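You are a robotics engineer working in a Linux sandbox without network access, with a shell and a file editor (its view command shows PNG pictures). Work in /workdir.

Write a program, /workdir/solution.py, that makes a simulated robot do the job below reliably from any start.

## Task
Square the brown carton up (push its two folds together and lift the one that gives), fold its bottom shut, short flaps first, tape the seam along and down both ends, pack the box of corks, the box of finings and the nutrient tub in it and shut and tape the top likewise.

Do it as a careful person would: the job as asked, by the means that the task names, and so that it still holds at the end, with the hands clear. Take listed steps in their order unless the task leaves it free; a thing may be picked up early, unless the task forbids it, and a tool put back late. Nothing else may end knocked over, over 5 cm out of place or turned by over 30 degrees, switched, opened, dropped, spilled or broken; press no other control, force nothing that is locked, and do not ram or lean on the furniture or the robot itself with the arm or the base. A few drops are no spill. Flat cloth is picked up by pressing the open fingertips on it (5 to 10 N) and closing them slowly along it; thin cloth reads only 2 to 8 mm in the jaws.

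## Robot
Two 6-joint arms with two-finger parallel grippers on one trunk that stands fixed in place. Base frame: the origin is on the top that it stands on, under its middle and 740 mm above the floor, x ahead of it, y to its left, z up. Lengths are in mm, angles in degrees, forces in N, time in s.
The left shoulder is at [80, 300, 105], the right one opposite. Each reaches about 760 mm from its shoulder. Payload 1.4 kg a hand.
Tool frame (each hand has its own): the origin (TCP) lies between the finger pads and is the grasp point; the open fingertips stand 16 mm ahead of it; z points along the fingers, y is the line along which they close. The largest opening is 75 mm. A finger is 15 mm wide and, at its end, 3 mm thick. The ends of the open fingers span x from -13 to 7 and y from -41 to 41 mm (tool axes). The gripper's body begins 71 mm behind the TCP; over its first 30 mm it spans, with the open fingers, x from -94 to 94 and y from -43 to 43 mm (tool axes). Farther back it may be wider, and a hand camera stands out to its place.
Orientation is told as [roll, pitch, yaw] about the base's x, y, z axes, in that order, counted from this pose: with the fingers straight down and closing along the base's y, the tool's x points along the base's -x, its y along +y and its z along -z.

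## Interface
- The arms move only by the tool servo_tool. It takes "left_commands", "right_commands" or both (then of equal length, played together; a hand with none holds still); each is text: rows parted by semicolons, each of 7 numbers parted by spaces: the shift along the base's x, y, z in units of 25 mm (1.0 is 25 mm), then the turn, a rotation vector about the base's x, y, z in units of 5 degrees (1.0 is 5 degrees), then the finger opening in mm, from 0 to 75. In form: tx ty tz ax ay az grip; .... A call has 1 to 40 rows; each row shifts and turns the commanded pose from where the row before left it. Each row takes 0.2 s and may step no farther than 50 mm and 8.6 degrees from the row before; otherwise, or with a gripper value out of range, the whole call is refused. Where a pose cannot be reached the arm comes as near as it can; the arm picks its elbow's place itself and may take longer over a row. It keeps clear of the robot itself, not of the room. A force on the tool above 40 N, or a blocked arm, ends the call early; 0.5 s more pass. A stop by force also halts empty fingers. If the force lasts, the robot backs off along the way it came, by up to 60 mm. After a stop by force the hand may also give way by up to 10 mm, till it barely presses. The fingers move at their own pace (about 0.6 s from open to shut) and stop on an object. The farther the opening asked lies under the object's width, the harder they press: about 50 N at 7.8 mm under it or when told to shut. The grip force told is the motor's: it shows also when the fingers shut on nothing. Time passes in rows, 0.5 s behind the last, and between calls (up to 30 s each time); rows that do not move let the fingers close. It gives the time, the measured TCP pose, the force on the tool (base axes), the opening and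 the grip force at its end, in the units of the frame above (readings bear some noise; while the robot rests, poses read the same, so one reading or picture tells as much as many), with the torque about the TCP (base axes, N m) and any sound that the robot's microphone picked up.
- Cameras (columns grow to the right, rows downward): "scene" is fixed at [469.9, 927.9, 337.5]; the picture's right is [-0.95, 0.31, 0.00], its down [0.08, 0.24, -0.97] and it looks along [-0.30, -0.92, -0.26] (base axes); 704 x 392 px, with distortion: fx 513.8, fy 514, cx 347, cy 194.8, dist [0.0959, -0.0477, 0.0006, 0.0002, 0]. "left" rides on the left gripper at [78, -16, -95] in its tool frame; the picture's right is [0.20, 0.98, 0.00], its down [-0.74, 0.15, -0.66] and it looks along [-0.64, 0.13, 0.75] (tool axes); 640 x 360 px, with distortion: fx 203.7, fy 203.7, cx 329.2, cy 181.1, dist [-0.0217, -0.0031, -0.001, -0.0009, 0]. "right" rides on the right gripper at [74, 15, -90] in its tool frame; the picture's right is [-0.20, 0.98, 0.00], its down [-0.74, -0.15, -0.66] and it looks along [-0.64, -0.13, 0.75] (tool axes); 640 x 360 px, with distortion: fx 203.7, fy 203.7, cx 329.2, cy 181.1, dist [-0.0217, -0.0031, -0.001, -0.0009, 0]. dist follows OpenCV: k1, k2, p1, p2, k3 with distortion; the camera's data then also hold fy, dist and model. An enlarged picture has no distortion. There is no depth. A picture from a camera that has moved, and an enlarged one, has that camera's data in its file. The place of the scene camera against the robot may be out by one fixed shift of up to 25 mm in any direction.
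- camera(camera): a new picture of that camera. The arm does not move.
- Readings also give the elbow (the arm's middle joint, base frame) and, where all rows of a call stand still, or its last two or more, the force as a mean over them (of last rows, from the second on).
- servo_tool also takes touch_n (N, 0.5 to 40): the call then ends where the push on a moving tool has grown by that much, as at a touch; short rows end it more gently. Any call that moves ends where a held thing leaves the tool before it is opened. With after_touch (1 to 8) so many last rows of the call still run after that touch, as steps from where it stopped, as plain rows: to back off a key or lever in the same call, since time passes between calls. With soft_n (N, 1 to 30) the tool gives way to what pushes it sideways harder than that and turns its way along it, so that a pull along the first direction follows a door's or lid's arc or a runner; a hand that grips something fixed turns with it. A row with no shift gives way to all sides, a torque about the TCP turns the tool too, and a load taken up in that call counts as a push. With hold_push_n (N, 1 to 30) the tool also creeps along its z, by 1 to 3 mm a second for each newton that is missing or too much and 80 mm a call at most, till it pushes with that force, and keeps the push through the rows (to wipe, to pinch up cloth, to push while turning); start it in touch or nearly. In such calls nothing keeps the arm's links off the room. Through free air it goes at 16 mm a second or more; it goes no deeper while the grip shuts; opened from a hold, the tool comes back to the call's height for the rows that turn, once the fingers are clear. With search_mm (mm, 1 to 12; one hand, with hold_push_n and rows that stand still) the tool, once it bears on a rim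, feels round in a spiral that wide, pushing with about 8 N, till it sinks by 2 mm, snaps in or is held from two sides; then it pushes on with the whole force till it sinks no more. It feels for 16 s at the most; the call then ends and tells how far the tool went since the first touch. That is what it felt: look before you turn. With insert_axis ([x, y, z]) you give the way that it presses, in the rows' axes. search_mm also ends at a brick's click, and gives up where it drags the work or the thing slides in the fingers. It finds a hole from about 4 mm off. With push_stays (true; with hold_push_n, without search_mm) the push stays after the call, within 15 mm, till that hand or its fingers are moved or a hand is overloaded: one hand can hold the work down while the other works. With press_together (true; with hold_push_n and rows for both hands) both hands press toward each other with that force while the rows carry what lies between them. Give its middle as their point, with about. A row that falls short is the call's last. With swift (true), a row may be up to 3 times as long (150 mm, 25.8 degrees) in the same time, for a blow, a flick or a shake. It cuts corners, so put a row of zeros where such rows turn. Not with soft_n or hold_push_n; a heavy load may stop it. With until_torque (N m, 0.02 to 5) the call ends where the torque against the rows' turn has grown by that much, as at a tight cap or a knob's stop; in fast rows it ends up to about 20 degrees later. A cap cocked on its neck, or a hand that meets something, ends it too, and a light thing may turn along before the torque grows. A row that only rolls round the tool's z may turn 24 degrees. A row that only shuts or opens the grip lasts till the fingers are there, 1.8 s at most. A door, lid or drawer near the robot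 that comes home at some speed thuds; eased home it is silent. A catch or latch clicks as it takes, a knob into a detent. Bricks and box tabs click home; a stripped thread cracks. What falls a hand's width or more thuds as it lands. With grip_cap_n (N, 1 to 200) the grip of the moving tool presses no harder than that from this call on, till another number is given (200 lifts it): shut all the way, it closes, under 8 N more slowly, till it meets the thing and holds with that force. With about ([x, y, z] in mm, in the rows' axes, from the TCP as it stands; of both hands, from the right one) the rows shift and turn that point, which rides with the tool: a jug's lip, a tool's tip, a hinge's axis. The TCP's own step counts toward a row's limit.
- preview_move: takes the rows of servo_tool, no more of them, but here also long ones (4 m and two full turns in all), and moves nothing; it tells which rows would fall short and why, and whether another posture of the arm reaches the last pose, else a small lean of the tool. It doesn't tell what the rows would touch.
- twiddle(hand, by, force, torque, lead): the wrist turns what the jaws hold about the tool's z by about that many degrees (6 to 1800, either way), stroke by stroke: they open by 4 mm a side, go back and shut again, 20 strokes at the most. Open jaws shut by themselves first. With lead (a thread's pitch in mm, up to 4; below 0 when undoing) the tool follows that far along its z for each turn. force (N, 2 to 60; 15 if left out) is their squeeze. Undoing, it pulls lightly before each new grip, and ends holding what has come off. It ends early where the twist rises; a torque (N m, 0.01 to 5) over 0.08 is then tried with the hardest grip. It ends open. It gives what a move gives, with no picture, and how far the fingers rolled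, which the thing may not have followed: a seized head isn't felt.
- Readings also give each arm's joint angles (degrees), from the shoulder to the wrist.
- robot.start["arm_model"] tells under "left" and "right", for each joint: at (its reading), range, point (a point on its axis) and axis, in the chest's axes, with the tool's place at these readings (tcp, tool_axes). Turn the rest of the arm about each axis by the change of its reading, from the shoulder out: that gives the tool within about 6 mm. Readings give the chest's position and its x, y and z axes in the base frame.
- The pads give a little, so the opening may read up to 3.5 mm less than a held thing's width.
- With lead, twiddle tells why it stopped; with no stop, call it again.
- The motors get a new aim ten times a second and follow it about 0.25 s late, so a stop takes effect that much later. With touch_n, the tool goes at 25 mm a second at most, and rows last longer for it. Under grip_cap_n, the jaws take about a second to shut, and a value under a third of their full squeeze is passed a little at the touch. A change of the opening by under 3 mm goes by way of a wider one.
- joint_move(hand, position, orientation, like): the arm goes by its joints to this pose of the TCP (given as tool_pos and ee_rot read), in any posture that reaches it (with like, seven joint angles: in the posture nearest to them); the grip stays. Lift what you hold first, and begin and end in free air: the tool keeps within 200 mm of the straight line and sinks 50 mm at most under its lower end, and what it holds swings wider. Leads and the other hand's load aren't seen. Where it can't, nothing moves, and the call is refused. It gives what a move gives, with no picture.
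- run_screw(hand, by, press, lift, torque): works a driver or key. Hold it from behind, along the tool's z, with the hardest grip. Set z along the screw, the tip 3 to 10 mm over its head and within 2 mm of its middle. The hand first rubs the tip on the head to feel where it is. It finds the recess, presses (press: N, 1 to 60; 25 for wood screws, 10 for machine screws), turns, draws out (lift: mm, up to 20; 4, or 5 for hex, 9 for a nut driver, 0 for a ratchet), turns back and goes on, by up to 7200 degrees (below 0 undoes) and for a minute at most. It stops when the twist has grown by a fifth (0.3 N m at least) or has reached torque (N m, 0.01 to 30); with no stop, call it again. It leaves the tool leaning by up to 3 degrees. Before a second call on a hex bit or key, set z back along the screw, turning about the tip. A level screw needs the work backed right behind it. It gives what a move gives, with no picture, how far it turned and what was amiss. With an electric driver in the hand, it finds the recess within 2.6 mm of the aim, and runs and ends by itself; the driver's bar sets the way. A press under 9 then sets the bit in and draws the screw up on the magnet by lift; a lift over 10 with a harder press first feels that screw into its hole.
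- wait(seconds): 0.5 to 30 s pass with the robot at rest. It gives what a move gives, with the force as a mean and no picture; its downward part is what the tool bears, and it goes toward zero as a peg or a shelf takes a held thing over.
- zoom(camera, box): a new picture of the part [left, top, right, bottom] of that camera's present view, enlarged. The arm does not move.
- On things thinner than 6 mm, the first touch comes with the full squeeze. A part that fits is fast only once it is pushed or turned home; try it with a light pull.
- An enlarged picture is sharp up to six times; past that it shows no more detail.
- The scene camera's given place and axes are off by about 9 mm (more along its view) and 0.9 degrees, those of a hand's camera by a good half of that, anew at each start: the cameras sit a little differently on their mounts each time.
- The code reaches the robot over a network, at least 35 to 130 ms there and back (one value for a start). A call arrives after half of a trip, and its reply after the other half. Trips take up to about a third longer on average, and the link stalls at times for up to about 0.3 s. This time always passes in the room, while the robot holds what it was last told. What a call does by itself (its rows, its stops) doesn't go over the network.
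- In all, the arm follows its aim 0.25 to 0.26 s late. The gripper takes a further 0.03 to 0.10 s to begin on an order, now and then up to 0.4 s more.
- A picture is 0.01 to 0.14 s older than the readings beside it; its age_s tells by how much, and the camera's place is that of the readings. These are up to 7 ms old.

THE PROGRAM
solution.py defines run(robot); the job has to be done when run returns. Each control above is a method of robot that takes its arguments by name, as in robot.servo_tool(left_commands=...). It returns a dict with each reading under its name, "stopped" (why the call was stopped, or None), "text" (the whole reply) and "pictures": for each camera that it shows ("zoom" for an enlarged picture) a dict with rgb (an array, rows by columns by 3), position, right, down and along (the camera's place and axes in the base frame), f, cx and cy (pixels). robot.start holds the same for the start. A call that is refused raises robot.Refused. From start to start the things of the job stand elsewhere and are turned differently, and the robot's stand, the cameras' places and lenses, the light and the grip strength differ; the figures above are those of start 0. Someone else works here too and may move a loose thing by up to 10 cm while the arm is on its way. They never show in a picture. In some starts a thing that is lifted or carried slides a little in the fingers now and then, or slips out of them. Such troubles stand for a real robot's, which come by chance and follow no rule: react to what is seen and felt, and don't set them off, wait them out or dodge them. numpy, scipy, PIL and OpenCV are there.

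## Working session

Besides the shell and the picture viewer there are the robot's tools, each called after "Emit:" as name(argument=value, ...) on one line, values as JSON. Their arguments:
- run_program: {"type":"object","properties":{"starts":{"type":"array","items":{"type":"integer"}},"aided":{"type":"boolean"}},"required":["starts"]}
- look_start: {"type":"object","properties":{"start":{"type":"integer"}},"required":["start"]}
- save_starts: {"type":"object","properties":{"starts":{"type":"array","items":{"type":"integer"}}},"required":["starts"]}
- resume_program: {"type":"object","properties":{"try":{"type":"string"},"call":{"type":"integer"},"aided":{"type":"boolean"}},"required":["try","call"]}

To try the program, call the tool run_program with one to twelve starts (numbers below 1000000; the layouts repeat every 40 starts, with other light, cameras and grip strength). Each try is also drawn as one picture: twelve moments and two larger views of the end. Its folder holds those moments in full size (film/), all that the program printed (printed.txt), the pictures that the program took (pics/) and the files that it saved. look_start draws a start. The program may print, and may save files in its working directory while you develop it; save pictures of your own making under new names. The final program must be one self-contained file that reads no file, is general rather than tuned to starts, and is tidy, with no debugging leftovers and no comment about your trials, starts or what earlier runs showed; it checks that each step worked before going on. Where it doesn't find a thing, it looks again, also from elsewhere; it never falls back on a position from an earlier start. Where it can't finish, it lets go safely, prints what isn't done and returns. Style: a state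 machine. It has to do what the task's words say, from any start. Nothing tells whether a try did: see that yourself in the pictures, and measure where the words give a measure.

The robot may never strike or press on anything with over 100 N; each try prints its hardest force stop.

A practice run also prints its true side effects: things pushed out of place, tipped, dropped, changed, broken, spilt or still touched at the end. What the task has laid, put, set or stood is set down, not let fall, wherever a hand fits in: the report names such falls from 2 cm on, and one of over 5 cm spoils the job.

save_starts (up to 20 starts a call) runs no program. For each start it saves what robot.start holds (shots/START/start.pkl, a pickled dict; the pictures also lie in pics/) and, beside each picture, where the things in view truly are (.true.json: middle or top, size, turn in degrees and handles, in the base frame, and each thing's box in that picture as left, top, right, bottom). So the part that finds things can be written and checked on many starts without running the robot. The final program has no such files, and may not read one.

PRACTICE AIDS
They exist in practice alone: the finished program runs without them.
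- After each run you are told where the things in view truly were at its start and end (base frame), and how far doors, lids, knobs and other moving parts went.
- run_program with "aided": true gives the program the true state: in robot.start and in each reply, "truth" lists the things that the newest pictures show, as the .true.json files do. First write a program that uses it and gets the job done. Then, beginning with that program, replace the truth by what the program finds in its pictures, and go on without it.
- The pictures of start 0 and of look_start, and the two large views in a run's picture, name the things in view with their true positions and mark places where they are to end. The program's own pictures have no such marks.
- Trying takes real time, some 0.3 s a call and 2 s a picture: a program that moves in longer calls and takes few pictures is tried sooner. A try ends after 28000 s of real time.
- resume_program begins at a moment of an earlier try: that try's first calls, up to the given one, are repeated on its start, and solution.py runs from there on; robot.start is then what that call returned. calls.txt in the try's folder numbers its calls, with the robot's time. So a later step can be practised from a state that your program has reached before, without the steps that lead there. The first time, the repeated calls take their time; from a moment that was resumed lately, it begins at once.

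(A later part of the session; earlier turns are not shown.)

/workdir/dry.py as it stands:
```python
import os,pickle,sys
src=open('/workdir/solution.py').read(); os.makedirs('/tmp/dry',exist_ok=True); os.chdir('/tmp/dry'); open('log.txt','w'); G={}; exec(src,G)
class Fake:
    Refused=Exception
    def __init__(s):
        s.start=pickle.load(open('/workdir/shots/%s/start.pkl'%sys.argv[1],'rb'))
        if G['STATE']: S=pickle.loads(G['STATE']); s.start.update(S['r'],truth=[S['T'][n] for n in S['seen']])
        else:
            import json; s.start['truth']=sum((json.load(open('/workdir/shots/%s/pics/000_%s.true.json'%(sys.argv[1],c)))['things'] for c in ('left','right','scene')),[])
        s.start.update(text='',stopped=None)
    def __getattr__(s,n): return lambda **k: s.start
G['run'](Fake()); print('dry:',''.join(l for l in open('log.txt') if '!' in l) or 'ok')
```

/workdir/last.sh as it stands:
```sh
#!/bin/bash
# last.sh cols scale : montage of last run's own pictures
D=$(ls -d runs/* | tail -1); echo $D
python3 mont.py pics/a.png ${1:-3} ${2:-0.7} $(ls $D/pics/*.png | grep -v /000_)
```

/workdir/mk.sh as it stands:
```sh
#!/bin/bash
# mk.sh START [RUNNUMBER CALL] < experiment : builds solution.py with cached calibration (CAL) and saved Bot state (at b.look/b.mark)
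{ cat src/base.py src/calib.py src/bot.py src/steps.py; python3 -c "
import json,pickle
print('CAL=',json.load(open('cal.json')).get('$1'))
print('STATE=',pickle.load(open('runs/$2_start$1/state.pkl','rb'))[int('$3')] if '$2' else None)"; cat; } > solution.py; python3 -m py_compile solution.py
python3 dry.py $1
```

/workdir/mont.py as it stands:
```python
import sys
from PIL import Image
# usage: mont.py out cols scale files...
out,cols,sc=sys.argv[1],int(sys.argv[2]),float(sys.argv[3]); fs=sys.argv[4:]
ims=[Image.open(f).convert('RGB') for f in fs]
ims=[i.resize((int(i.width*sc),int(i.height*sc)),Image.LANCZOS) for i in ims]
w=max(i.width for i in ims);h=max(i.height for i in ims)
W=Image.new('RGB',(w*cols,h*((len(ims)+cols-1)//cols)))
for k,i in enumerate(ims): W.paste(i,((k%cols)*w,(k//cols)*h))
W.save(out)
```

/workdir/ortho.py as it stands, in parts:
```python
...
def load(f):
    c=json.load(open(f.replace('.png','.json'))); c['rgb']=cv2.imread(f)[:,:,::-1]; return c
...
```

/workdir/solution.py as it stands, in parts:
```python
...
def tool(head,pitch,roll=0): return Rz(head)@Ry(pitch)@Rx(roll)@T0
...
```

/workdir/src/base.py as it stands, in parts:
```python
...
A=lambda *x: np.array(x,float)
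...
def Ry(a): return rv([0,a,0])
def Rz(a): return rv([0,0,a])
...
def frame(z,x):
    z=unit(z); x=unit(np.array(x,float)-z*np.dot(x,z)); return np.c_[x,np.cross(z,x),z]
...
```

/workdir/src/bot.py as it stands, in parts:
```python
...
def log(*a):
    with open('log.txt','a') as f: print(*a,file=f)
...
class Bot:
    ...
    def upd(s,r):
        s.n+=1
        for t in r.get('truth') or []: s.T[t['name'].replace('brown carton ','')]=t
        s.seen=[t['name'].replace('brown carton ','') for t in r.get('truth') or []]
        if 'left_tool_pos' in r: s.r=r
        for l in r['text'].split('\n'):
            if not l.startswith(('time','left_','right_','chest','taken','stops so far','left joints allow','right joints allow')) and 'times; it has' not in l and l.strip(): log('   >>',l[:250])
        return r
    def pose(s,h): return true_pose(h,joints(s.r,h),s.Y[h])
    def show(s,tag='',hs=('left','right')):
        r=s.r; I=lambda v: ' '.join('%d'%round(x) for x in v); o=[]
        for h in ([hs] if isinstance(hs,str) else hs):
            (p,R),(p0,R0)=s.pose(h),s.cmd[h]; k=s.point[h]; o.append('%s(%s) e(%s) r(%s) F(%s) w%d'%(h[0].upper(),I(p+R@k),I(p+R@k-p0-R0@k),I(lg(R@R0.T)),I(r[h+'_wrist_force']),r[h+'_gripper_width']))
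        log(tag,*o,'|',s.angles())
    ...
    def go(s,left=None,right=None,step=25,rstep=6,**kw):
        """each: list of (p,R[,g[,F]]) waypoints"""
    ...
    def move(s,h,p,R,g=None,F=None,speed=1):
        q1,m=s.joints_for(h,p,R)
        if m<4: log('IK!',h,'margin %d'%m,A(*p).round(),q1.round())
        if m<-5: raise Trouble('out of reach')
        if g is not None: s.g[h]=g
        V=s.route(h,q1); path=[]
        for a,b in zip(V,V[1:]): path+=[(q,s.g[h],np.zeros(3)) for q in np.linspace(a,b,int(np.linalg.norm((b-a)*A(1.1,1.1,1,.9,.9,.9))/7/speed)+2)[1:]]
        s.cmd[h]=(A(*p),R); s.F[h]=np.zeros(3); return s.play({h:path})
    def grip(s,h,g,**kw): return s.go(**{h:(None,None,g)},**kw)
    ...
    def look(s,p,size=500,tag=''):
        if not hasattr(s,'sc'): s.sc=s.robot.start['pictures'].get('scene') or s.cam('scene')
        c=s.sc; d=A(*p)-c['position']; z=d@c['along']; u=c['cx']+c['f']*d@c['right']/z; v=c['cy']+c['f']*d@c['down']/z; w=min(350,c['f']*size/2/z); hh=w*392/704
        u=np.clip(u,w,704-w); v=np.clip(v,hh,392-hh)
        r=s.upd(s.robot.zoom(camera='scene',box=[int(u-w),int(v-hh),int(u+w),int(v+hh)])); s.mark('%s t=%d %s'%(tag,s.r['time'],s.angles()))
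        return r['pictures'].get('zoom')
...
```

View /workdir/pics/a.png

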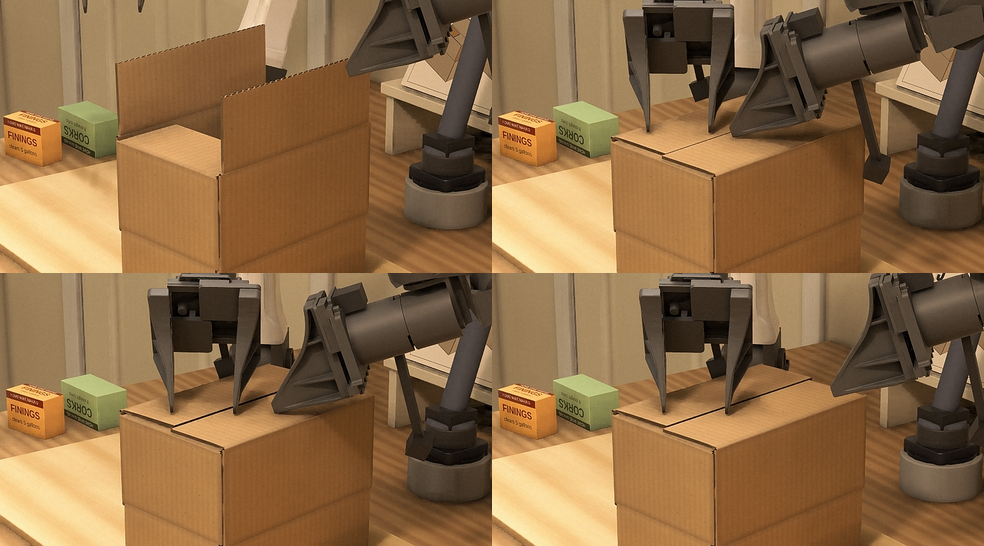

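```bash
cd /workdir
sed -n '/^def main/,$p' runs/016_start11/solution.py; sed -n '/^def main/,$p;/^def run/,$p' runs/014_start11/solution.py | head -30; ls pics
```

```text
def run(robot):
    b=Bot(robot,CAL); C=A(348,-25,12); Q=Rz(-.8)
    W=lambda x,y,z: C+Q@A(x,y,z)
    tip=lambda p,R,F=None: (p-15*R[:,2],R,None,F)
    for n,dst in (('nutrient tub',(400,-480)),('box of finings',(320,-480)),('box of corks',(230,-480))):
        t=b.T[n]; p=A(*t['centre']); R=Rz(-90 if 'tub' in n else t['yaw']%180-180)@DOWN; p[2]+=8
        b.go(right=(p+A(0,0,90),R,75),step=40,rstep=8); b.go(right=(p,R),step=15); b.grip('right',0,grip_cap_n=20); b.show(n,'right')
        d=A(*dst,p[2]-12); b.go(right=[(p+A(0,0,90),R),(d+A(0,0,100),R),(d,R)]); b.grip('right',75,grip_cap_n=200); b.rel('right',A(0,0,100))
    b.go(left=(None,None,0),right=(None,None,0))
    RR=Q@Rx(45)@DOWN; RL=Q@Rx(15)@Rz(90)@DOWN
    b.jm('right',W(0,-136,100),RR); b.jm('left',W(0,272,100),RL)
    b.go(right=tip(W(0,-118,2),RR),left=tip(W(0,276,4),RL),step=15,hold=1); b.show('down')
    for f,z in ((4,4),(8,4),(12,4),(16,4),(20,8),(25,12),(30,15)):
        b.go(right=tip(W(0,-112,2),RR,A(0,f,-2)),left=tip(W(0,269,z),RL,A(0,-f,0)),step=5); b.show('lift'); log(b.T['left wall']['now'])
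        if b.T['left wall']['now']>15: break
    b.look(W(0,60,60),600)
    for a in (50,70,90,110,125,135):
        RR=Q@Rx(50)@DOWN
        b.go(left=tip(W(0,122+150*cs(a),150*sn(a)-15),RL),right=tip(W(0,-113,2),RR,A(0,1,-2)),step=10); b.show('arc%d'%a,'left'); b.state()
    b.look(W(0,0,60),600)
    b.go(left=[tip(W(0,130+150*cs(a),150*sn(a)),Q@Rz(90)@DOWN) for a in (120,90,60)],right=(b.cmd['right'][0]+A(0,-50,0),None),step=15); b.look(W(0,60,60),600)
a.png
b.png
b0.png
b1.png
b2.png
b3.png
m0.png
m1.png
mask.png
```

```bash
cd /workdir && tail -22 runs/015_start11/solution.py; echo ------; tail -16 runs/016_start11/solution.py; ls runs/015_start11/pics runs/016_start11/pics | grep png | tr '\n' ' '; python3 mont.py pics/a.png 3 0.65 $(ls runs/015_start11/pics/*.png | grep -v /000_ | head -6)
```

```text
        return r['pictures']['zoom']
CAL= {'left': [0.253, -0.399, -0.515, -4.547, -1.357, -0.645, 6.242, -3.008, 0.748, -0.172, 0.183, 0.137, -13.076, 2.184, 5.292, 0.0, 0.023, 0.079, 0.074, 0.178, 0.0, 0.0, -0.002, -0.002, -0.0, 0.067, 0.0], 'right': [0.102, -0.479, -0.306, 2.368, -1.814, 2.461, 5.315, 1.258, -4.588, 0.208, -0.482, -0.226, 10.863, 2.391, -2.209, 0.0, 0.015, -0.005, 0.091, -0.125, 0.0, 0.0, -0.003, -0.001, 0.001, -0.062, 0.0]}
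def run(robot):
    b=Bot(robot,CAL); t=b.T['red tape gun']; G=Rz(t['yaw']); c=A(*t['centre'])
    p=c+G@A(-42,-17,-7); R=G@frame((0,0,-1),(1,0,0))
    b.go(left=[(p+A(0,0,80),R,60),(p,R)],step=15); b.show('at','left'); b.grip('left',0); b.show('grip','left')
    b.go(left=(p+A(0,0,100),R),step=15,hold=2); b.show('up','left'); b.look(p+A(0,0,80),450); log(b.T['red tape gun'])
    b.go(left=(p+A(0,0,80),R),step=5,hold=2); b.show('down','left')
    b.load['left']=(.35,A(50,0,0)); RO=A(185,37,-7); b.point['left']=RO
    def gun(P,ph,F=None):
        R=Ry(-ph)@frame((0,-1,0),(0,0,-1)); return (A(*P)-R@RO,R,None,F)
    b.go(left=(A(380,250,250),frame((1,-.5,-1),(0,0,-1))))
    b.go(left=gun((250,70,80),-30),hold=2); b.show('over','left'); b.look((320,70,100),500); log(b.T['red tape gun'])
    for z,f in ((45,0),(36,0),(36,4),(36,8)):
        b.go(left=gun((250,70,z),-30,A(0,0,-f)),step=8,hold=2); b.show('press','left')
    b.look((320,70,60),400)
    for x in (265,280,310,340,370):
        b.go(left=gun((x,70,36),-30,A(0,0,-8)),step=8,hold=2); b.show('drag','left'); b.state()
    b.look((320,70,60),400); log(b.seen)
    for P,ph in (((385,70,50),-30),((385,70,60),-10),((385,70,70),10),((385,70,80),30),((385,70,120),30)):
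        b.go(left=gun(P,ph),step=8,hold=2); b.show('cut','left'); b.look((340,70,70),400)
    log(b.seen)
------
    R=frame((0,-1,0),(1,0,-1))
    Rr=frame((0,1,0),(0,0,-1)); Rc=Rr@MOUNT['right'][1]; 
    Rr=frame((0,1,-.85),(0,0,-1)); P=A(400,0,200)
    b.go(left=(P-R@RO,R),right=(P+A(0,-170,0)-Rr@MOUNT['right'][0],Rr),hold=2); b.show('view')
    c=b.cam('right'); z=b.upd(robot.zoom(camera='right',box=[200,90,520,270]))['pictures']['zoom']
    pickle.dump((c,z,cam_pose('right',joints(b.r,'right'),b.Y['right']),b.pose('left'),b.T),open('gun.pkl','wb'))
    b.go(right=(A(400,-260,140),frame((0,1,-1),(0,0,-1))))
    for y,ph in ((-50,-50),(0,0),(70,25)):
        b.go(left=gun((320,y,80),ph))
        for z,f in ((40,0),(30,5),(30,12),(30,20)):
            b.go(left=gun((320,y,z),ph,A(0,0,-f)),step=8,hold=3); b.show('press','left')
        log(b.T['red tape gun'])
        for x in (350,390):
            b.go(left=gun((x,y,30),ph,A(0,0,-15)),step=8,hold=2); b.show('drag','left')
        b.look((350,y,60),300)
        b.go(left=gun((400,y,60),ph),step=8,hold=2); b.show('up','left');b.look((350,y,60),300)
000_left.png 000_right.png 000_scene.png 005_zoom.png 010_zoom.png 016_zoom.png 023_zoom.png 026_zoom.png 028_zoom.png 031_zoom.png 033_zoom.png 035_zoom.png 011_scene.png 013_right.png 014_zoom.png 026_zoom.png 029_zoom.png 039_zoom.png 042_zoom.png 052_zoom.png 054_zoom.png 
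```

View /workdir/pics/a.png

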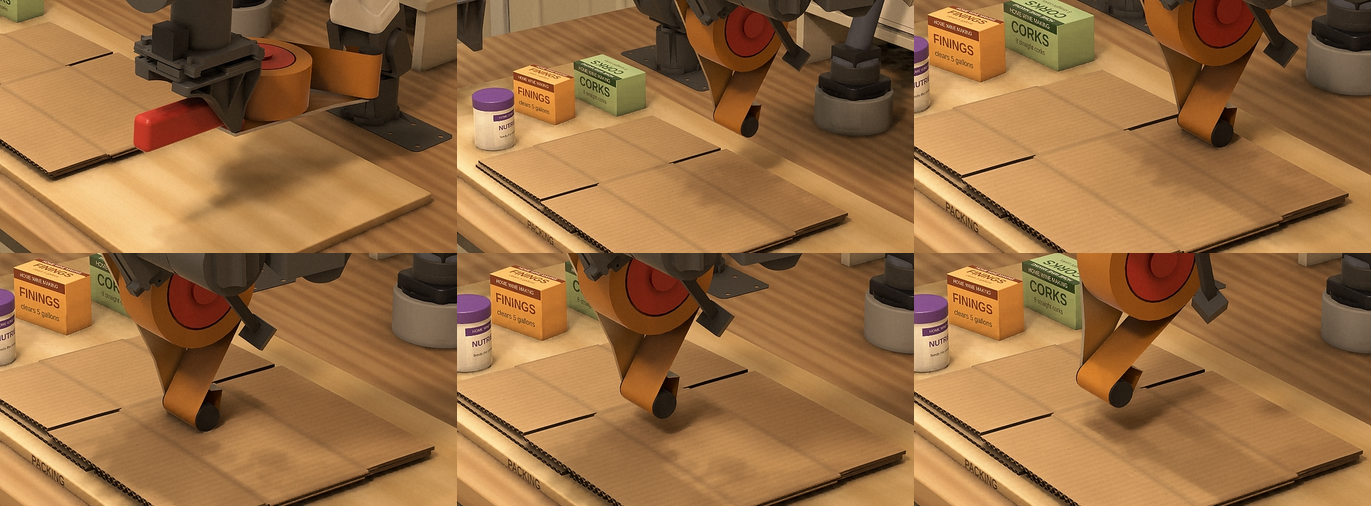

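View /workdir/runs/016_start11/pics/014_zoom.png

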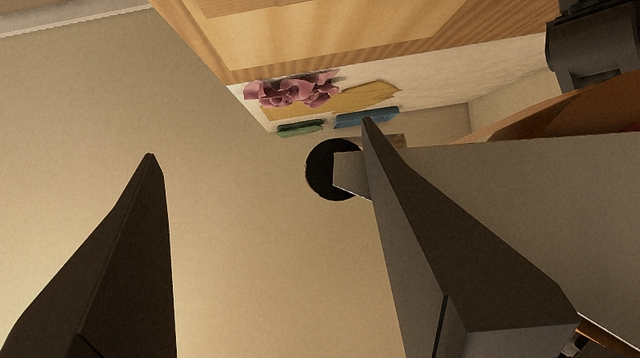

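```bash
cd /workdir && cat >> src/steps.py <<'E'
RO=A(183,37,-7); GUN=[(80,-23,-7,58),(150,15,-7,32),(183,37,-7,28),(-40,0,-7,20),(-95,0,-7,20)]
def fetch(b,c,yaw):
    G=Rz(yaw); p=c+G@A(-42,-17,-7); R=G@frame((0,0,-1),(1,0,0))
    b.move('left',p+A(0,0,80),R,60); b.go(left=(p,R),step=15,hold=1); b.grip('left',0); b.show('grip','left')
    b.load['left']=(.4,A(50,0,0)); b.go(left=(p+A(0,0,100),R),step=15); b.point['left']=RO; b.held['left']=GUN
def roller(C,psi,x,z,ph,fx=0,fz=0,y=0):
    Q=Rz(psi); R=Q@Ry(-ph)@frame((0,-1,0),(0,0,-1)); return (C+Q@A(x,y,z)-R@RO,R,None,Q@A(fx,0,fz))
E
./mk.sh 11 030 129 <<'E'
def main(b):
    C,psi=A(334,52,192),10.3; g=lambda *v: roller(C,psi,*v); b.boxes['carton']=(C-A(0,0,90),A(114,79,90),psi)
    t=b.T['red tape gun']; log(t); fetch(b,A(*t['centre']),t['yaw'])
    b.move('left',*g(-150,40,-20)[:2]); b.go(left=g(-145,-42,-20),step=12,hold=1); b.show('pre','left'); b.look(C,450)
    for v in ((-126,-42,-20,0,0),(-126,-42,-20,5,0),(-126,-28,-20,5,2),(-126,-14,-20,5,2),(-126,0,-20,5,2)):
        b.go(left=g(*v),step=6,hold=2); b.show('wall','left')
    b.look(C,450)
    for v in ((-122,9,-22,5,-3),(-112,12,-25,3,-5),(-90,12,-25,3,-5),(-60,12,-25,3,-5)):
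        b.go(left=g(*v),step=6,hold=2); b.show('top','left')
    b.look(C,450); log(b.seen)
E
```

```text
dry: IK! left margin 2 [371. 380. 134.] [ 12.  23. -15.  86.   1.   7.]
NEAR! -13 [4, 36, 19] [array([319.,  42., 385.]), array([392.,  49., 205.])]
```

```bash
cd /workdir && sed -n '/^def main/,$p' solution.py | sed 's/(-60,12,-25,3,-5)/(-75,12,-25,3,-5)/' > /tmp/m.py && ./mk.sh 11 030 129 < /tmp/m.py
```

```text
dry: IK! left margin 2 [371. 380. 134.] [ 12.  23. -15.  86.   1.   7.]
NEAR! 2 [2, 36, 19] [array([305.,  40., 385.]), array([392.,  49., 205.])]
```

Emit:
resume_program(try="030_start11", call=129, aided=true)

```text
start 11: the program ran to its end; ended at 425 s after 18 calls; force stops 0; side effects: parcel back is still touched; parcel back bottom is still touched; parcel front bottom is still touched; parcel gun is still touched; picture: runs/031_start11/film.png
truly, at the start (base frame, mm): brown carton middle [348.0, -25.0, 14.0], turned 89.0 degrees; box of corks middle [232.0, -215.0, 37.0], turned -86.0 degrees; brown carton inside top [392.0, -26.0, 91.0], turned 89.0 degrees; box of finings middle [322.0, -229.0, 40.0], turned 103.0 degrees; nutrient tub middle [421.0, -181.0, 44.0], turned -148.0 degrees; red tape gun middle [329.0, 363.0, 41.0], turned -176.0 degrees; brown carton right bottom flap middle [435.0, 159.0, 16.0], turned to -0.0 degrees (shut 90.0, open 0.0); brown carton right wall middle [350.0, 160.0, 16.0], turned to 2.0 degrees (shut 90.0, open 0.0); brown carton back wall middle [350.0, 125.0, 23.0], turned to 178.0 degrees (shut 90.0, open 0.0); brown carton back bottom flap middle [438.0, 124.0, 23.0], turned to 0.0 degrees (shut 90.0, open 0.0); brown carton back top flap middle [261.0, 126.0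, 23.0], turned to 0.0 degrees (shut 90.0, open 0.0); brown carton left bottom flap middle [432.0, -61.0, 20.0], turned to 0.0 degrees (shut 90.0, open 0.0); brown carton left wall middle [347.0, -60.0, 20.0], turned to 2.0 degrees (shut 90.0, open 0.0); packing board middle [329.0, 50.0, 6.0], turned 89.0 degrees; brown carton left top flap middle [262.0, -59.0, 20.0], turned to 0.0 degrees (shut 90.0, open 0.0); brown carton front bottom flap middle [436.0, -26.0, 14.0], turned to 0.0 degrees (shut 90.0, open 0.0)
truly, at the end (base frame, mm): brown carton middle [324.0, 129.0, 138.0], turned -170.0 degrees; box of corks middle [222.0, -473.0, 25.0], turned -88.0 degrees; brown carton inside top [337.0, 53.0, 183.0], turned -170.0 degrees; box of finings middle [308.0, -479.0, 28.0], turned 104.0 degrees; nutrient tub middle [394.0, -480.0, 32.0], turned -148.0 degrees; brown carton left bottom flap middle [406.0, 67.0, 185.0], turned to 90.2 degrees (shut 90.0, open 0.0); brown carton back bottom flap middle [337.0, 14.0, 189.0], turned to 90.3 degrees (shut 90.0, open 0.0); red tape gun middle [287.0, 42.0, 353.0], turned -158.0 degrees; brown carton front bottom flap middle [330.0, 91.0, 189.0], turned to 90.3 degrees (shut 90.0, open 0.0); brown carton left wall middle [444.0, 72.0, 138.0], turned to 87.4 degrees (shut 90.0, open 0.0); brown carton back wall middle [344.0, -23.0, 138.0], turned to 92.6 degrees (shut 90.0, open 0.0); brown carton right bottom flap middle [261.0, 38.0, 185.0], turned to 90.1 degrees (shut 90.0, open 0.0); brown carton left top flap middle [444.0, 72.0, 54.0], turned to 0.0 degrees (shut 90.0, open 0.0); brown carton back top flap middle [344.0, -24.0, 50.0], turned to -0.3 degrees (shut 90.0, open 0.0); brown carton right wall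 middle [224.0, 33.0, 138.0], turned to 87.4 degrees (shut 90.0, open 0.0); brown carton front top flap middle [324.0, 128.0, 50.0], turned to 1.0 degrees (shut 90.0, open 0.0)
truly, parts that move: brown carton right bottom flap turns from 90 (shut) to 0 (open) degrees: -0 at the start, -0 to 90.1 on the way, 90.1 at the end; brown carton right wall turns from 90 (shut) to 0 (open) degrees: 2 at the start, 2 to 87.4 on the way, 87.4 at the end; brown carton back wall turns from 90 (shut) to 0 (open) degrees: 178 at the start, 92.6 to 178 on the way, 92.6 at the end; brown carton back bottom flap turns from 90 (shut) to 0 (open) degrees: 0 at the start, -1.2 to 90.3 on the way, 90.3 at the end; brown carton back top flap turns from 90 (shut) to 0 (open) degrees: 0 at the start, -0.3 to 1 on the way, -0.3 at the end; brown carton left bottom flap turns from 90 (shut) to 0 (open) degrees: 0 at the start, 0 to 90.2 on the way, 90.2 at the end; brown carton left wall turns from 90 (shut) to 0 (open) degrees: 2 at the start, 2 to 87.4 on the way, 87.4 at the end; brown carton left top flap turns from 90 (shut) to 0 (open) degrees: 0 at the start, 0 to 0 on the way, 0 at the end
```

```bash
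cd /workdir && D=$(./last.sh 2 0.8); cut -c1-330 $D/log.txt | sed 's/ I(.*//; s/ lb=.*//'
```

```text
{'name': 'red tape gun', 'centre': [331.0, 359.0, 41.0], 'size': [307.0, 125.0, 58.0], 'yaw': -174.0, 'tilt': 0, 'foot_top_z': [12.0, 70.0], 'handles': [[422.0, 386.0, 41.0]]}
grip L(370 381 21) e(-1 1 -1) r(0 0 0) F(0 0 2) w21 | bb=89 C(324 128 138) y-170 t90 fb=90
IK! left margin 2 [371. 380. 134.] [ 12.  23. -15.  86.   1.   7.]
pre L(190 28 153) e(-2 2 3) r(0 0 0) F(0 -2 -2) w21 | bb=90 C(324 129 138) y-170 t90 fb=90
== call 136  t=409 bb=90 C(324 129 138) y-170 t90 fb=90
wall L(211 29 153) e(1 -1 3) r(0 0 0) F(-2 0 -6) w21 | bb=90 C(324 129 138) y-170 t90 fb=90
   >> heard: rip
wall L(217 28 156) e(7 -2 6) r(-1 -1 0) F(-7 -1 -6) w21 | bb=90 C(324 129 138) y-170 t90 fb=90
   >> heard: rip
wall L(218 26 180) e(8 -3 16) r(-2 -3 0) F(-6 0 -7) w21 | bb=90 C(324 129 138) y-170 t90 fb=90
   >> heard: rip
wall L(257 26 202) e(47 -3 24) r(-2 -9 4) F(-2 1 -6) w21 | bb=90 C(324 129 138) y-170 t90 fb=90
wall L(261 25 220) e(51 -5 28) r(-3 -10 4) F(-2 1 -7) w21 | bb=90 C(324 129 138) y-170 t90 fb=90
== call 142  t=417 bb=90 C(324 129 138) y-170 t90 fb=90
top L(267 35 199) e(54 5 -2) r(1 -8 6) F(-3 0 -7) w21 | bb=90 C(324 129 138) y-170 t90 fb=90
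top L(263 36 199) e(39 4 -5) r(1 -6 4) F(-2 0 -6) w21 | bb=90 C(324 129 138) y-170 t90 fb=90
top L(277 39 198) e(32 3 -6) r(1 -4 3) F(-3 0 -6) w21 | bb=90 C(324 129 138) y-170 t90 fb=90
NEAR! 2 [2, 36, 19] [array([305.,  40., 385.]), array([392.,  49., 205.])]
top L(293 42 198) e(33 3 -6) r(1 -5 3) F(-3 0 -5) w21 | bb=90 C(324 129 138) y-170 t90 fb=90
== call 147  t=424 bb=90 C(324 129 138) y-170 t90 fb=90
['brown carton', 'box of corks', 'inside', 'box of finings', 'nutrient tub', 'left bottom flap', 'back bottom flap', 'red tape gun', 'front bottom flap', 'left wall', 'back wall', 'right bottom flap', 'left top flap', 'back top flap', 'right wall', 'front top flap']
```

View /workdir/pics/a.png

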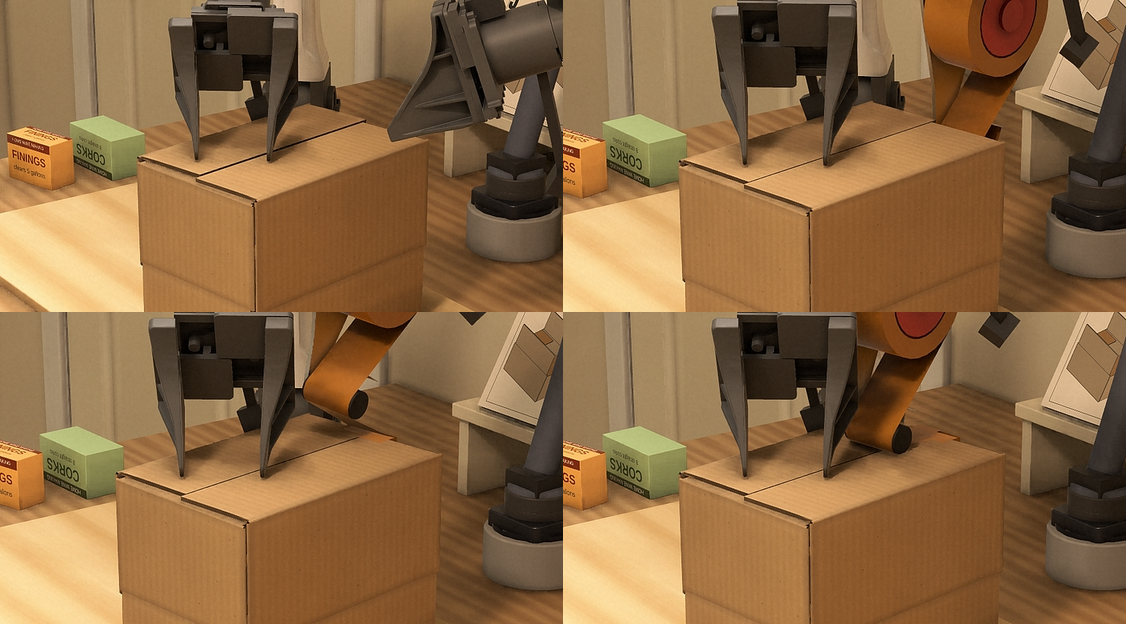

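```bash
cd /workdir
./mk.sh 11 031 147 <<'E'
def main(b):
    C,psi=A(334,52,192),10.3; g=lambda *v: roller(C,psi,*v)
    def do(*v):
        b.go(left=g(*v),step=6,hold=1); p,R=b.pose('left'); log(v,((p+R@RO-C)@Rz(psi)).round(),b.r['left_wrist_force'],'rip' in b.r['text'])
    for v in ((-70,25,-25),(-110,20,-25),(-110,7,-25,0,-3),(-110,7,-25,0,-6),(-100,7,-25,0,-6),(-90,7,-25,0,-6),(-75,7,-25,0,-6),(-60,7,-25,0,-6),(-45,7,-25,0,-6)): do(*v)
    b.look(C,300)
E
```

```text
dry: NEAR! -2 [2, 36, 19] [array([309.,  40., 398.]), array([392.,  49., 205.])]
NEAR! 3 [0, 36, 19] [array([270.,  33., 393.]), array([392.,  49., 205.])]
NEAR! 2 [2, 36, 19] [array([305.,  40., 380.]), array([392.,  49., 205.])]
NEAR! -13 [2, 36, 19] [array([319.,  42., 380.]), array([392.,  49., 205.])]
NEAR! -27 [2, 36, 19] [array([334.,  45., 380.]), array([392.,  49., 205.])]
```

Emit:
resume_program(try="031_start11", call=147, aided=true)

```text
start 11: the program ran to its end; ended at 438 s after 10 calls; force stops 0; side effects: parcel back is still touched; parcel back bottom is still touched; parcel front bottom is still touched; parcel gun is still touched; picture: runs/032_start11/film.png
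truly, at the start (base frame, mm): brown carton middle [348.0, -25.0, 14.0], turned 89.0 degrees; box of corks middle [232.0, -215.0, 37.0], turned -86.0 degrees; brown carton inside top [392.0, -26.0, 91.0], turned 89.0 degrees; box of finings middle [322.0, -229.0, 40.0], turned 103.0 degrees; nutrient tub middle [421.0, -181.0, 44.0], turned -148.0 degrees; red tape gun middle [329.0, 363.0, 41.0], turned -176.0 degrees; brown carton right bottom flap middle [435.0, 159.0, 16.0], turned to -0.0 degrees (shut 90.0, open 0.0); brown carton right wall middle [350.0, 160.0, 16.0], turned to 2.0 degrees (shut 90.0, open 0.0); brown carton back wall middle [350.0, 125.0, 23.0], turned to 178.0 degrees (shut 90.0, open 0.0); brown carton back bottom flap middle [438.0, 124.0, 23.0], turned to 0.0 degrees (shut 90.0, open 0.0); brown carton back top flap middle [261.0, 126.0, 23.0], turned to 0.0 degrees (shut 90.0, open 0.0); brown carton left bottom flap middle [432.0, -61.0, 20.0], turned to 0.0 degrees (shut 90.0, open 0.0); brown carton left wall middle [347.0, -60.0, 20.0], turned to 2.0 degrees (shut 90.0, open 0.0); packing board middle [329.0, 50.0, 6.0], turned 89.0 degrees; brown carton left top flap middle [262.0, -59.0, 20.0], turned to 0.0 degrees (shut 90.0, open 0.0); brown carton front bottom flap middle [436.0, -26.0, 14.0], turned to 0.0 degrees (shut 90.0, open 0.0)
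truly, at the end (base frame, mm): brown carton middle [324.0, 129.0, 138.0], turned -170.0 degrees; box of corks middle [222.0, -473.0, 25.0], turned -88.0 degrees; brown carton inside top [337.0, 53.0, 183.0], turned -170.0 degrees; box of finings middle [308.0, -479.0, 28.0], turned 104.0 degrees; nutrient tub middle [394.0, -480.0, 32.0], turned -148.0 degrees; brown carton left bottom flap middle [406.0, 67.0, 185.0], turned to 90.2 degrees (shut 90.0, open 0.0); brown carton back bottom flap middle [337.0, 14.0, 189.0], turned to 90.3 degrees (shut 90.0, open 0.0); red tape gun middle [290.0, 50.0, 352.0], turned -174.0 degrees; brown carton front bottom flap middle [331.0, 91.0, 189.0], turned to 90.3 degrees (shut 90.0, open 0.0); brown carton left wall middle [444.0, 72.0, 138.0], turned to 87.4 degrees (shut 90.0, open 0.0); brown carton back wall middle [344.0, -23.0, 138.0], turned to 92.6 degrees (shut 90.0, open 0.0); brown carton right bottom flap middle [262.0, 39.0, 185.0], turned to 90.0 degrees (shut 90.0, open 0.0); brown carton left top flap middle [444.0, 72.0, 54.0], turned to 0.0 degrees (shut 90.0, open 0.0); brown carton back top flap middle [344.0, -24.0, 50.0], turned to -0.2 degrees (shut 90.0, open 0.0); brown carton right wall middle [224.0, 34.0, 138.0], turned to 87.4 degrees (shut 90.0, open 0.0); brown carton front top flap middle [324.0, 128.0, 50.0], turned to 0.8 degrees (shut 90.0, open 0.0)
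truly, parts that move: brown carton right bottom flap turns from 90 (shut) to 0 (open) degrees: -0 at the start, -0 to 90.1 on the way, 90 at the end; brown carton right wall turns from 90 (shut) to 0 (open) degrees: 2 at the start, 2 to 87.4 on the way, 87.4 at the end; brown carton back wall turns from 90 (shut) to 0 (open) degrees: 178 at the start, 92.6 to 178 on the way, 92.6 at the end; brown carton back bottom flap turns from 90 (shut) to 0 (open) degrees: 0 at the start, 0 to 90.3 on the way, 90.3 at the end; brown carton back top flap turns from 90 (shut) to 0 (open) degrees: 0 at the start, -0.3 to 0 on the way, -0.2 at the end; brown carton left bottom flap turns from 90 (shut) to 0 (open) degrees: 0 at the start, 0 to 90.2 on the way, 90.2 at the end; brown carton left wall turns from 90 (shut) to 0 (open) degrees: 2 at the start, 2 to 87.4 on the way, 87.4 at the end; brown carton left top flap turns from 90 (shut) to 0 (open) degrees: 0 at the start, 0 to 0 on the way, 0 at the end
```

```bash
cd /workdir && D=$(./last.sh 2 0.8); cut -c1-330 $D/log.txt | sed 's/ I(.*//; s/ lb=.*//' | grep -v NEAR
```

```text
(-70, 25, -25) [-68.   1.  28.] [-2.1, 0.0, -6.0] True
(-110, 20, -25) [-111.    1.   24.] [1.8, -0.1, -2.0] True
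(-110, 7, -25, 0, -3) [-117.    5.    1.] [1.4, 0.4, -0.7] True
(-110, 7, -25, 0, -6) [-118.    6.   -4.] [0.1, 0.4, -1.3] True
(-100, 7, -25, 0, -6) [-120.   11.  -13.] [-5.0, 0.4, -7.4] True
(-90, 7, -25, 0, -6) [-119.   13.  -13.] [-6.3, -0.5, -7.2] True
(-75, 7, -25, 0, -6) [-118.   16.   -8.] [-7.3, -0.9, -6.4] True
(-60, 7, -25, 0, -6) [-106.   17.    1.] [-4.5, 2.2, -1.7] True
   >> heard: rip
(-45, 7, -25, 0, -6) [-57.   6.   5.] [-3.4, 0.3, -1.3] True
== call 157  t=437 bb=90 C(324 129 138) y-170 t90 fb=90
```

View /workdir/pics/a.png

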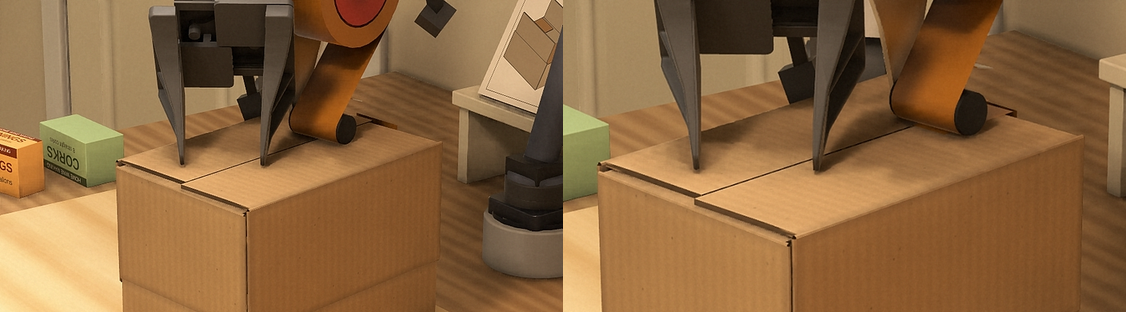

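```bash
cd /workdir && sed -i "s/and 'times; it has' not in l/and 'times; it has' not in l and 'heard: rip' != l.strip()/" src/bot.py && ./mk.sh 11 031 136 <<'E' | grep -v NEAR
def main(b):
    C,psi=A(334,52,192),10.3; g=lambda *v: roller(C,psi,*v); b.load['left']=(.37,A(50,0,0))
    def do(*v):
        b.go(left=g(*v),step=4,hold=0); p,R=b.pose('left'); log(v,((p+R@RO-C)@Rz(psi)).round(),b.r['left_wrist_force'],'RIP'*('heard' in b.r['text']))
    for v in ((-126,-45,-20),(-119,-45,-20),(-119,-45,-20,1),(-119,-45,-20,2),(-119,-45,-20,3),(-119,-32,-20,3),(-119,-20,-20,2),(-119,-10,-20,1.2),(-119,-3,-20,1),(-116,3,-20,.7,-.5),(-110,6,-20,.3,-1),(-102,6,-20,0,-2),(-95,6,-20,0,-3),(-85,6,-20,0,-4),(-70,6,-20,0,-4),(-55,6,-20,0,-4)): do(*v)
    b.look(C,300)
E
```

```text
(no output)
```

Emit:
resume_program(try="031_start11", call=136, aided=true)

```text
start 11: the program ran to its end; ended at 428 s after 17 calls; force stops 0; side effects: parcel back is still touched; parcel back bottom is still touched; parcel front bottom is still touched; parcel gun is still touched; picture: runs/033_start11/film.png
truly, at the start (base frame, mm): brown carton middle [348.0, -25.0, 14.0], turned 89.0 degrees; box of corks middle [232.0, -215.0, 37.0], turned -86.0 degrees; brown carton inside top [392.0, -26.0, 91.0], turned 89.0 degrees; box of finings middle [322.0, -229.0, 40.0], turned 103.0 degrees; nutrient tub middle [421.0, -181.0, 44.0], turned -148.0 degrees; red tape gun middle [329.0, 363.0, 41.0], turned -176.0 degrees; brown carton right bottom flap middle [435.0, 159.0, 16.0], turned to -0.0 degrees (shut 90.0, open 0.0); brown carton right wall middle [350.0, 160.0, 16.0], turned to 2.0 degrees (shut 90.0, open 0.0); brown carton back wall middle [350.0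, 125.0, 23.0], turned to 178.0 degrees (shut 90.0, open 0.0); brown carton back bottom flap middle [438.0, 124.0, 23.0], turned to 0.0 degrees (shut 90.0, open 0.0); brown carton back top flap middle [261.0, 126.0, 23.0], turned to 0.0 degrees (shut 90.0, open 0.0); brown carton left bottom flap middle [432.0, -61.0, 20.0], turned to 0.0 degrees (shut 90.0, open 0.0); brown carton left wall middle [347.0, -60.0, 20.0], turned to 2.0 degrees (shut 90.0, open 0.0); packing board middle [329.0, 50.0, 6.0], turned 89.0 degrees; brown carton left top flap middle [262.0, -59.0, 20.0], turned to 0.0 degrees (shut 90.0, open 0.0); brown carton front bottom flap middle [436.0, -26.0, 14.0], turned to 0.0 degrees (shut 90.0, open 0.0)
truly, at the end (base frame, mm): brown carton middle [324.0, 129.0, 138.0], turned -170.0 degrees; box of corks middle [222.0, -473.0, 25.0], turned -88.0 degrees; brown carton inside top [337.0, 53.0, 183.0], turned -170.0 degrees; box of finings middle [308.0, -479.0, 28.0], turned 104.0 degrees; nutrient tub middle [394.0, -480.0, 32.0], turned -148.0 degrees; brown carton left bottom flap middle [406.0, 67.0, 185.0], turned to 90.2 degrees (shut 90.0, open 0.0); brown carton back bottom flap middle [337.0, 14.0, 189.0], turned to 90.3 degrees (shut 90.0, open 0.0); red tape gun middle [272.0, 44.0, 353.0], turned -172.0 degrees; brown carton front bottom flap middle [330.0, 91.0, 189.0], turned to 90.3 degrees (shut 90.0, open 0.0); brown carton left wall middle [444.0, 72.0, 138.0], turned to 87.4 degrees (shut 90.0, open 0.0); brown carton back wall middle [344.0, -23.0, 138.0], turned to 92.6 degrees (shut 90.0, open 0.0); brown carton right bottom flap middle [261.0, 38.0, 185.0], turned to 90.1 degrees (shut 90.0, open 0.0); brown carton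 left top flap middle [444.0, 72.0, 54.0], turned to 0.0 degrees (shut 90.0, open 0.0); brown carton back top flap middle [344.0, -24.0, 50.0], turned to -0.3 degrees (shut 90.0, open 0.0); brown carton right wall middle [224.0, 33.0, 138.0], turned to 87.4 degrees (shut 90.0, open 0.0); brown carton front top flap middle [324.0, 128.0, 50.0], turned to 1.0 degrees (shut 90.0, open 0.0)
truly, parts that move: brown carton right bottom flap turns from 90 (shut) to 0 (open) degrees: -0 at the start, -0 to 90.1 on the way, 90.1 at the end; brown carton right wall turns from 90 (shut) to 0 (open) degrees: 2 at the start, 2 to 87.4 on the way, 87.4 at the end; brown carton back wall turns from 90 (shut) to 0 (open) degrees: 178 at the start, 92.6 to 178 on the way, 92.6 at the end; brown carton back bottom flap turns from 90 (shut) to 0 (open) degrees: 0 at the start, 0 to 90.3 on the way, 90.3 at the end; brown carton back top flap turns from 90 (shut) to 0 (open) degrees: 0 at the start, -0.3 to 0 on the way, -0.3 at the end; brown carton left bottom flap turns from 90 (shut) to 0 (open) degrees: 0 at the start, 0 to 90.2 on the way, 90.2 at the end; brown carton left wall turns from 90 (shut) to 0 (open) degrees: 2 at the start, 2 to 87.4 on the way, 87.4 at the end; brown carton left top flap turns from 90 (shut) to 0 (open) degrees: 0 at the start, 0 to 0 on the way, 0 at the end
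```

```bash
cd /workdir && D=$(./last.sh 2 0.8); cut -c1-330 $D/log.txt | sed 's/ I(.*//; s/ lb=.*//' | grep -v NEAR
```

```text
(-126, -45, -20) [-127.    0.  -43.] [-2.3, 0.0, -6.0] 
(-119, -45, -20) [-124.    1.  -43.] [-3.4, -0.2, -6.5] 
(-119, -45, -20, 1) [-123.    1.  -43.] [-3.5, 0.1, -6.2] 
(-119, -45, -20, 2) [-122.    0.  -42.] [-4.5, 0.4, -7.7] 
(-119, -45, -20, 3) [-121.    0.  -42.] [-4.7, -0.1, -6.5] 
(-119, -32, -20, 3) [-119.    0.  -29.] [-4.5, -1.5, -7.2] 
(-119, -20, -20, 2) [-120.    1.  -18.] [-3.9, -1.0, -7.4] 
(-119, -10, -20, 1.2) [-118.   -0.   -4.] [-2.8, -0.2, -5.8] 
(-119, -3, -20, 1) [-114.   -1.    2.] [-2.1, 0.9, -6.3] 
(-116, 3, -20, 0.7, -0.5) [-112.    1.    4.] [-1.8, -0.3, -7.6] 
(-110, 6, -20, 0.3, -1) [-110.    2.    5.] [-1.7, 0.2, -6.7] 
(-102, 6, -20, 0, -2) [-105.    1.    6.] [-2.8, 0.6, -4.9] 
(-95, 6, -20, 0, -3) [-98.   2.   6.] [-2.6, 0.8, -4.4] 
(-85, 6, -20, 0, -4) [-88.   1.   5.] [-2.6, 0.1, -3.0] 
(-70, 6, -20, 0, -4) [-73.   1.   4.] [-2.4, 0.6, -2.8] 
(-55, 6, -20, 0, -4) [-60.   1.   5.] [-2.1, -1.1, -3.3] 
== call 153  t=427 bb=90 C(324 129 138) y-170 t90 fb=90
```

View /workdir/pics/a.png

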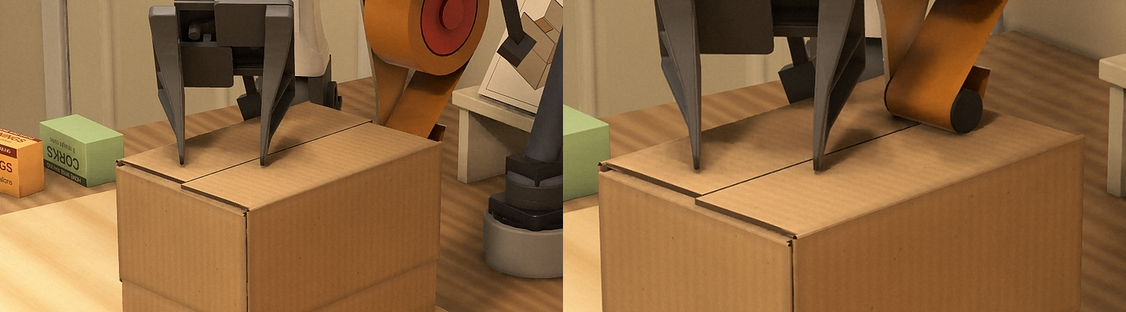

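```bash
cd /workdir && ./mk.sh 11 031 136 <<'E' | grep -v NEAR
def main(b):
    C,psi=A(334,52,192),10.3; g=lambda *v: roller(C,psi,*v); b.load['left']=(.37,A(50,0,0))
    def do(*v):
        b.go(left=g(*v),step=4,hold=0); p,R=b.pose('left'); log(v,((p+R@RO-C)@Rz(psi)).round(),b.r['left_wrist_force'],'RIP'*('heard' in b.r['text']))
    for v in ((-124,-45,-20),(-119,-45,-20,3),(-119,-45,-20,4),(-119,-45,-20,5),(-119,-45,-20,6),(-119,-38,-20,5),(-119,-30,-20,4),(-119,-20,-20,3),(-119,-12,-20,1.5),(-119,-3,-20,1),(-116,3,-20,.7,-.5),(-110,6,-20,.3,-1),(-102,6,-20,0,-2),(-95,6,-20,0,-3),(-85,6,-20,0,-5),(-70,6,-20,0,-8),(-55,6,-20,0,-8)): do(*v)
    b.look(C,300)
E
```

```text
(no output)
```

Emit:
resume_program(try="031_start11", call=136, aided=true)

```text
start 11: the program ran to its end; ended at 429 s after 18 calls; force stops 0; side effects: parcel back is still touched; parcel back bottom is still touched; parcel front bottom is still touched; parcel gun is still touched; picture: runs/034_start11/film.png
truly, at the start (base frame, mm): brown carton middle [348.0, -25.0, 14.0], turned 89.0 degrees; box of corks middle [232.0, -215.0, 37.0], turned -86.0 degrees; brown carton inside top [392.0, -26.0, 91.0], turned 89.0 degrees; box of finings middle [322.0, -229.0, 40.0], turned 103.0 degrees; nutrient tub middle [421.0, -181.0, 44.0], turned -148.0 degrees; red tape gun middle [329.0, 363.0, 41.0], turned -176.0 degrees; brown carton right bottom flap middle [435.0, 159.0, 16.0], turned to -0.0 degrees (shut 90.0, open 0.0); brown carton right wall middle [350.0, 160.0, 16.0], turned to 2.0 degrees (shut 90.0, open 0.0); brown carton back wall middle [350.0, 125.0, 23.0], turned to 178.0 degrees (shut 90.0, open 0.0); brown carton back bottom flap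 middle [438.0, 124.0, 23.0], turned to 0.0 degrees (shut 90.0, open 0.0); brown carton back top flap middle [261.0, 126.0, 23.0], turned to 0.0 degrees (shut 90.0, open 0.0); brown carton left bottom flap middle [432.0, -61.0, 20.0], turned to 0.0 degrees (shut 90.0, open 0.0); brown carton left wall middle [347.0, -60.0, 20.0], turned to 2.0 degrees (shut 90.0, open 0.0); packing board middle [329.0, 50.0, 6.0], turned 89.0 degrees; brown carton left top flap middle [262.0, -59.0, 20.0], turned to 0.0 degrees (shut 90.0, open 0.0); brown carton front bottom flap middle [436.0, -26.0, 14.0], turned to 0.0 degrees (shut 90.0, open 0.0)
truly, at the end (base frame, mm): brown carton middle [324.0, 129.0, 138.0], turned -170.0 degrees; box of corks middle [222.0, -473.0, 25.0], turned -88.0 degrees; brown carton inside top [337.0, 53.0, 183.0], turned -170.0 degrees; box of finings middle [308.0, -479.0, 28.0], turned 104.0 degrees; nutrient tub middle [394.0, -480.0, 32.0], turned -148.0 degrees; brown carton left bottom flap middle [406.0, 67.0, 185.0], turned to 90.2 degrees (shut 90.0, open 0.0); brown carton back bottom flap middle [337.0, 14.0, 189.0], turned to 90.3 degrees (shut 90.0, open 0.0); red tape gun middle [270.0, 43.0, 353.0], turned -173.0 degrees; brown carton front bottom flap middle [331.0, 91.0, 189.0], turned to 90.3 degrees (shut 90.0, open 0.0); brown carton left wall middle [444.0, 72.0, 138.0], turned to 87.4 degrees (shut 90.0, open 0.0); brown carton back wall middle [344.0, -23.0, 138.0], turned to 92.6 degrees (shut 90.0, open 0.0); brown carton right bottom flap middle [262.0, 39.0, 185.0], turned to 90.1 degrees (shut 90.0, open 0.0); brown carton left top flap middle [444.0, 72.0, 54.0], turned to 0.0 degrees (shut 90.0, open 0.0); brown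 carton back top flap middle [344.0, -24.0, 50.0], turned to -0.3 degrees (shut 90.0, open 0.0); brown carton right wall middle [224.0, 33.0, 138.0], turned to 87.4 degrees (shut 90.0, open 0.0); brown carton front top flap middle [324.0, 128.0, 50.0], turned to 1.0 degrees (shut 90.0, open 0.0)
truly, parts that move: brown carton right bottom flap turns from 90 (shut) to 0 (open) degrees: -0 at the start, -0 to 90.1 on the way, 90.1 at the end; brown carton right wall turns from 90 (shut) to 0 (open) degrees: 2 at the start, 2 to 87.4 on the way, 87.4 at the end; brown carton back wall turns from 90 (shut) to 0 (open) degrees: 178 at the start, 92.6 to 178 on the way, 92.6 at the end; brown carton back bottom flap turns from 90 (shut) to 0 (open) degrees: 0 at the start, 0 to 90.3 on the way, 90.3 at the end; brown carton back top flap turns from 90 (shut) to 0 (open) degrees: 0 at the start, -0.3 to 0 on the way, -0.3 at the end; brown carton left bottom flap turns from 90 (shut) to 0 (open) degrees: 0 at the start, 0 to 90.2 on the way, 90.2 at the end; brown carton left wall turns from 90 (shut) to 0 (open) degrees: 2 at the start, 2 to 87.4 on the way, 87.4 at the end; brown carton left top flap turns from 90 (shut) to 0 (open) degrees: 0 at the start, 0 to 0 on the way, 0 at the end
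```

```bash
cd /workdir && D=$(./last.sh 2 0.8); cut -c1-330 $D/log.txt | sed 's/ I(.*//; s/ lb=.*//' | grep -v NEAR
```

```text
(-124, -45, -20) [-125.    1.  -43.] [-2.3, 0.1, -5.9] 
(-119, -45, -20, 3) [-121.   -1.  -41.] [-6.3, -0.7, -7.1] 
(-119, -45, -20, 4) [-120.   -1.  -41.] [-5.7, 0.4, -6.4] 
(-119, -45, -20, 5) [-119.   -1.  -41.] [-8.6, -0.3, -7.0] 
(-119, -45, -20, 6) [-118.   -1.  -40.] [-8.9, -2.1, -7.2] 
(-119, -38, -20, 5) [-118.   -1.  -34.] [-5.5, -0.7, -7.6] RIP
(-119, -30, -20, 4) [-118.   -0.  -26.] [-6.5, -0.1, -7.3] 
(-119, -20, -20, 3) [-118.    0.  -17.] [-4.4, -0.1, -7.0] 
(-119, -12, -20, 1.5) [-118.    1.   -7.] [-2.8, 1.7, -5.6] 
(-119, -3, -20, 1) [-113.   -2.    2.] [-1.7, 0.4, -7.7] 
(-116, 3, -20, 0.7, -0.5) [-113.   -0.    4.] [-2.1, -0.3, -7.4] 
(-110, 6, -20, 0.3, -1) [-109.    1.    5.] [-2.5, 0.4, -6.5] 
(-102, 6, -20, 0, -2) [-108.    2.    6.] [-2.7, 0.8, -4.9] 
(-95, 6, -20, 0, -3) [-98.   1.   5.] [-2.7, -0.1, -4.5] 
(-85, 6, -20, 0, -5) [-88.   2.   4.] [-1.8, 0.9, -1.4] RIP
(-70, 6, -20, 0, -8) [-78.   2.   3.] [-1.8, -1.6, 1.1] RIP
(-55, 6, -20, 0, -8) [-65.   2.   4.] [-3.4, -0.4, -0.1] 
== call 154  t=428 bb=90 C(324 129 138) y-170 t90 fb=90
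```

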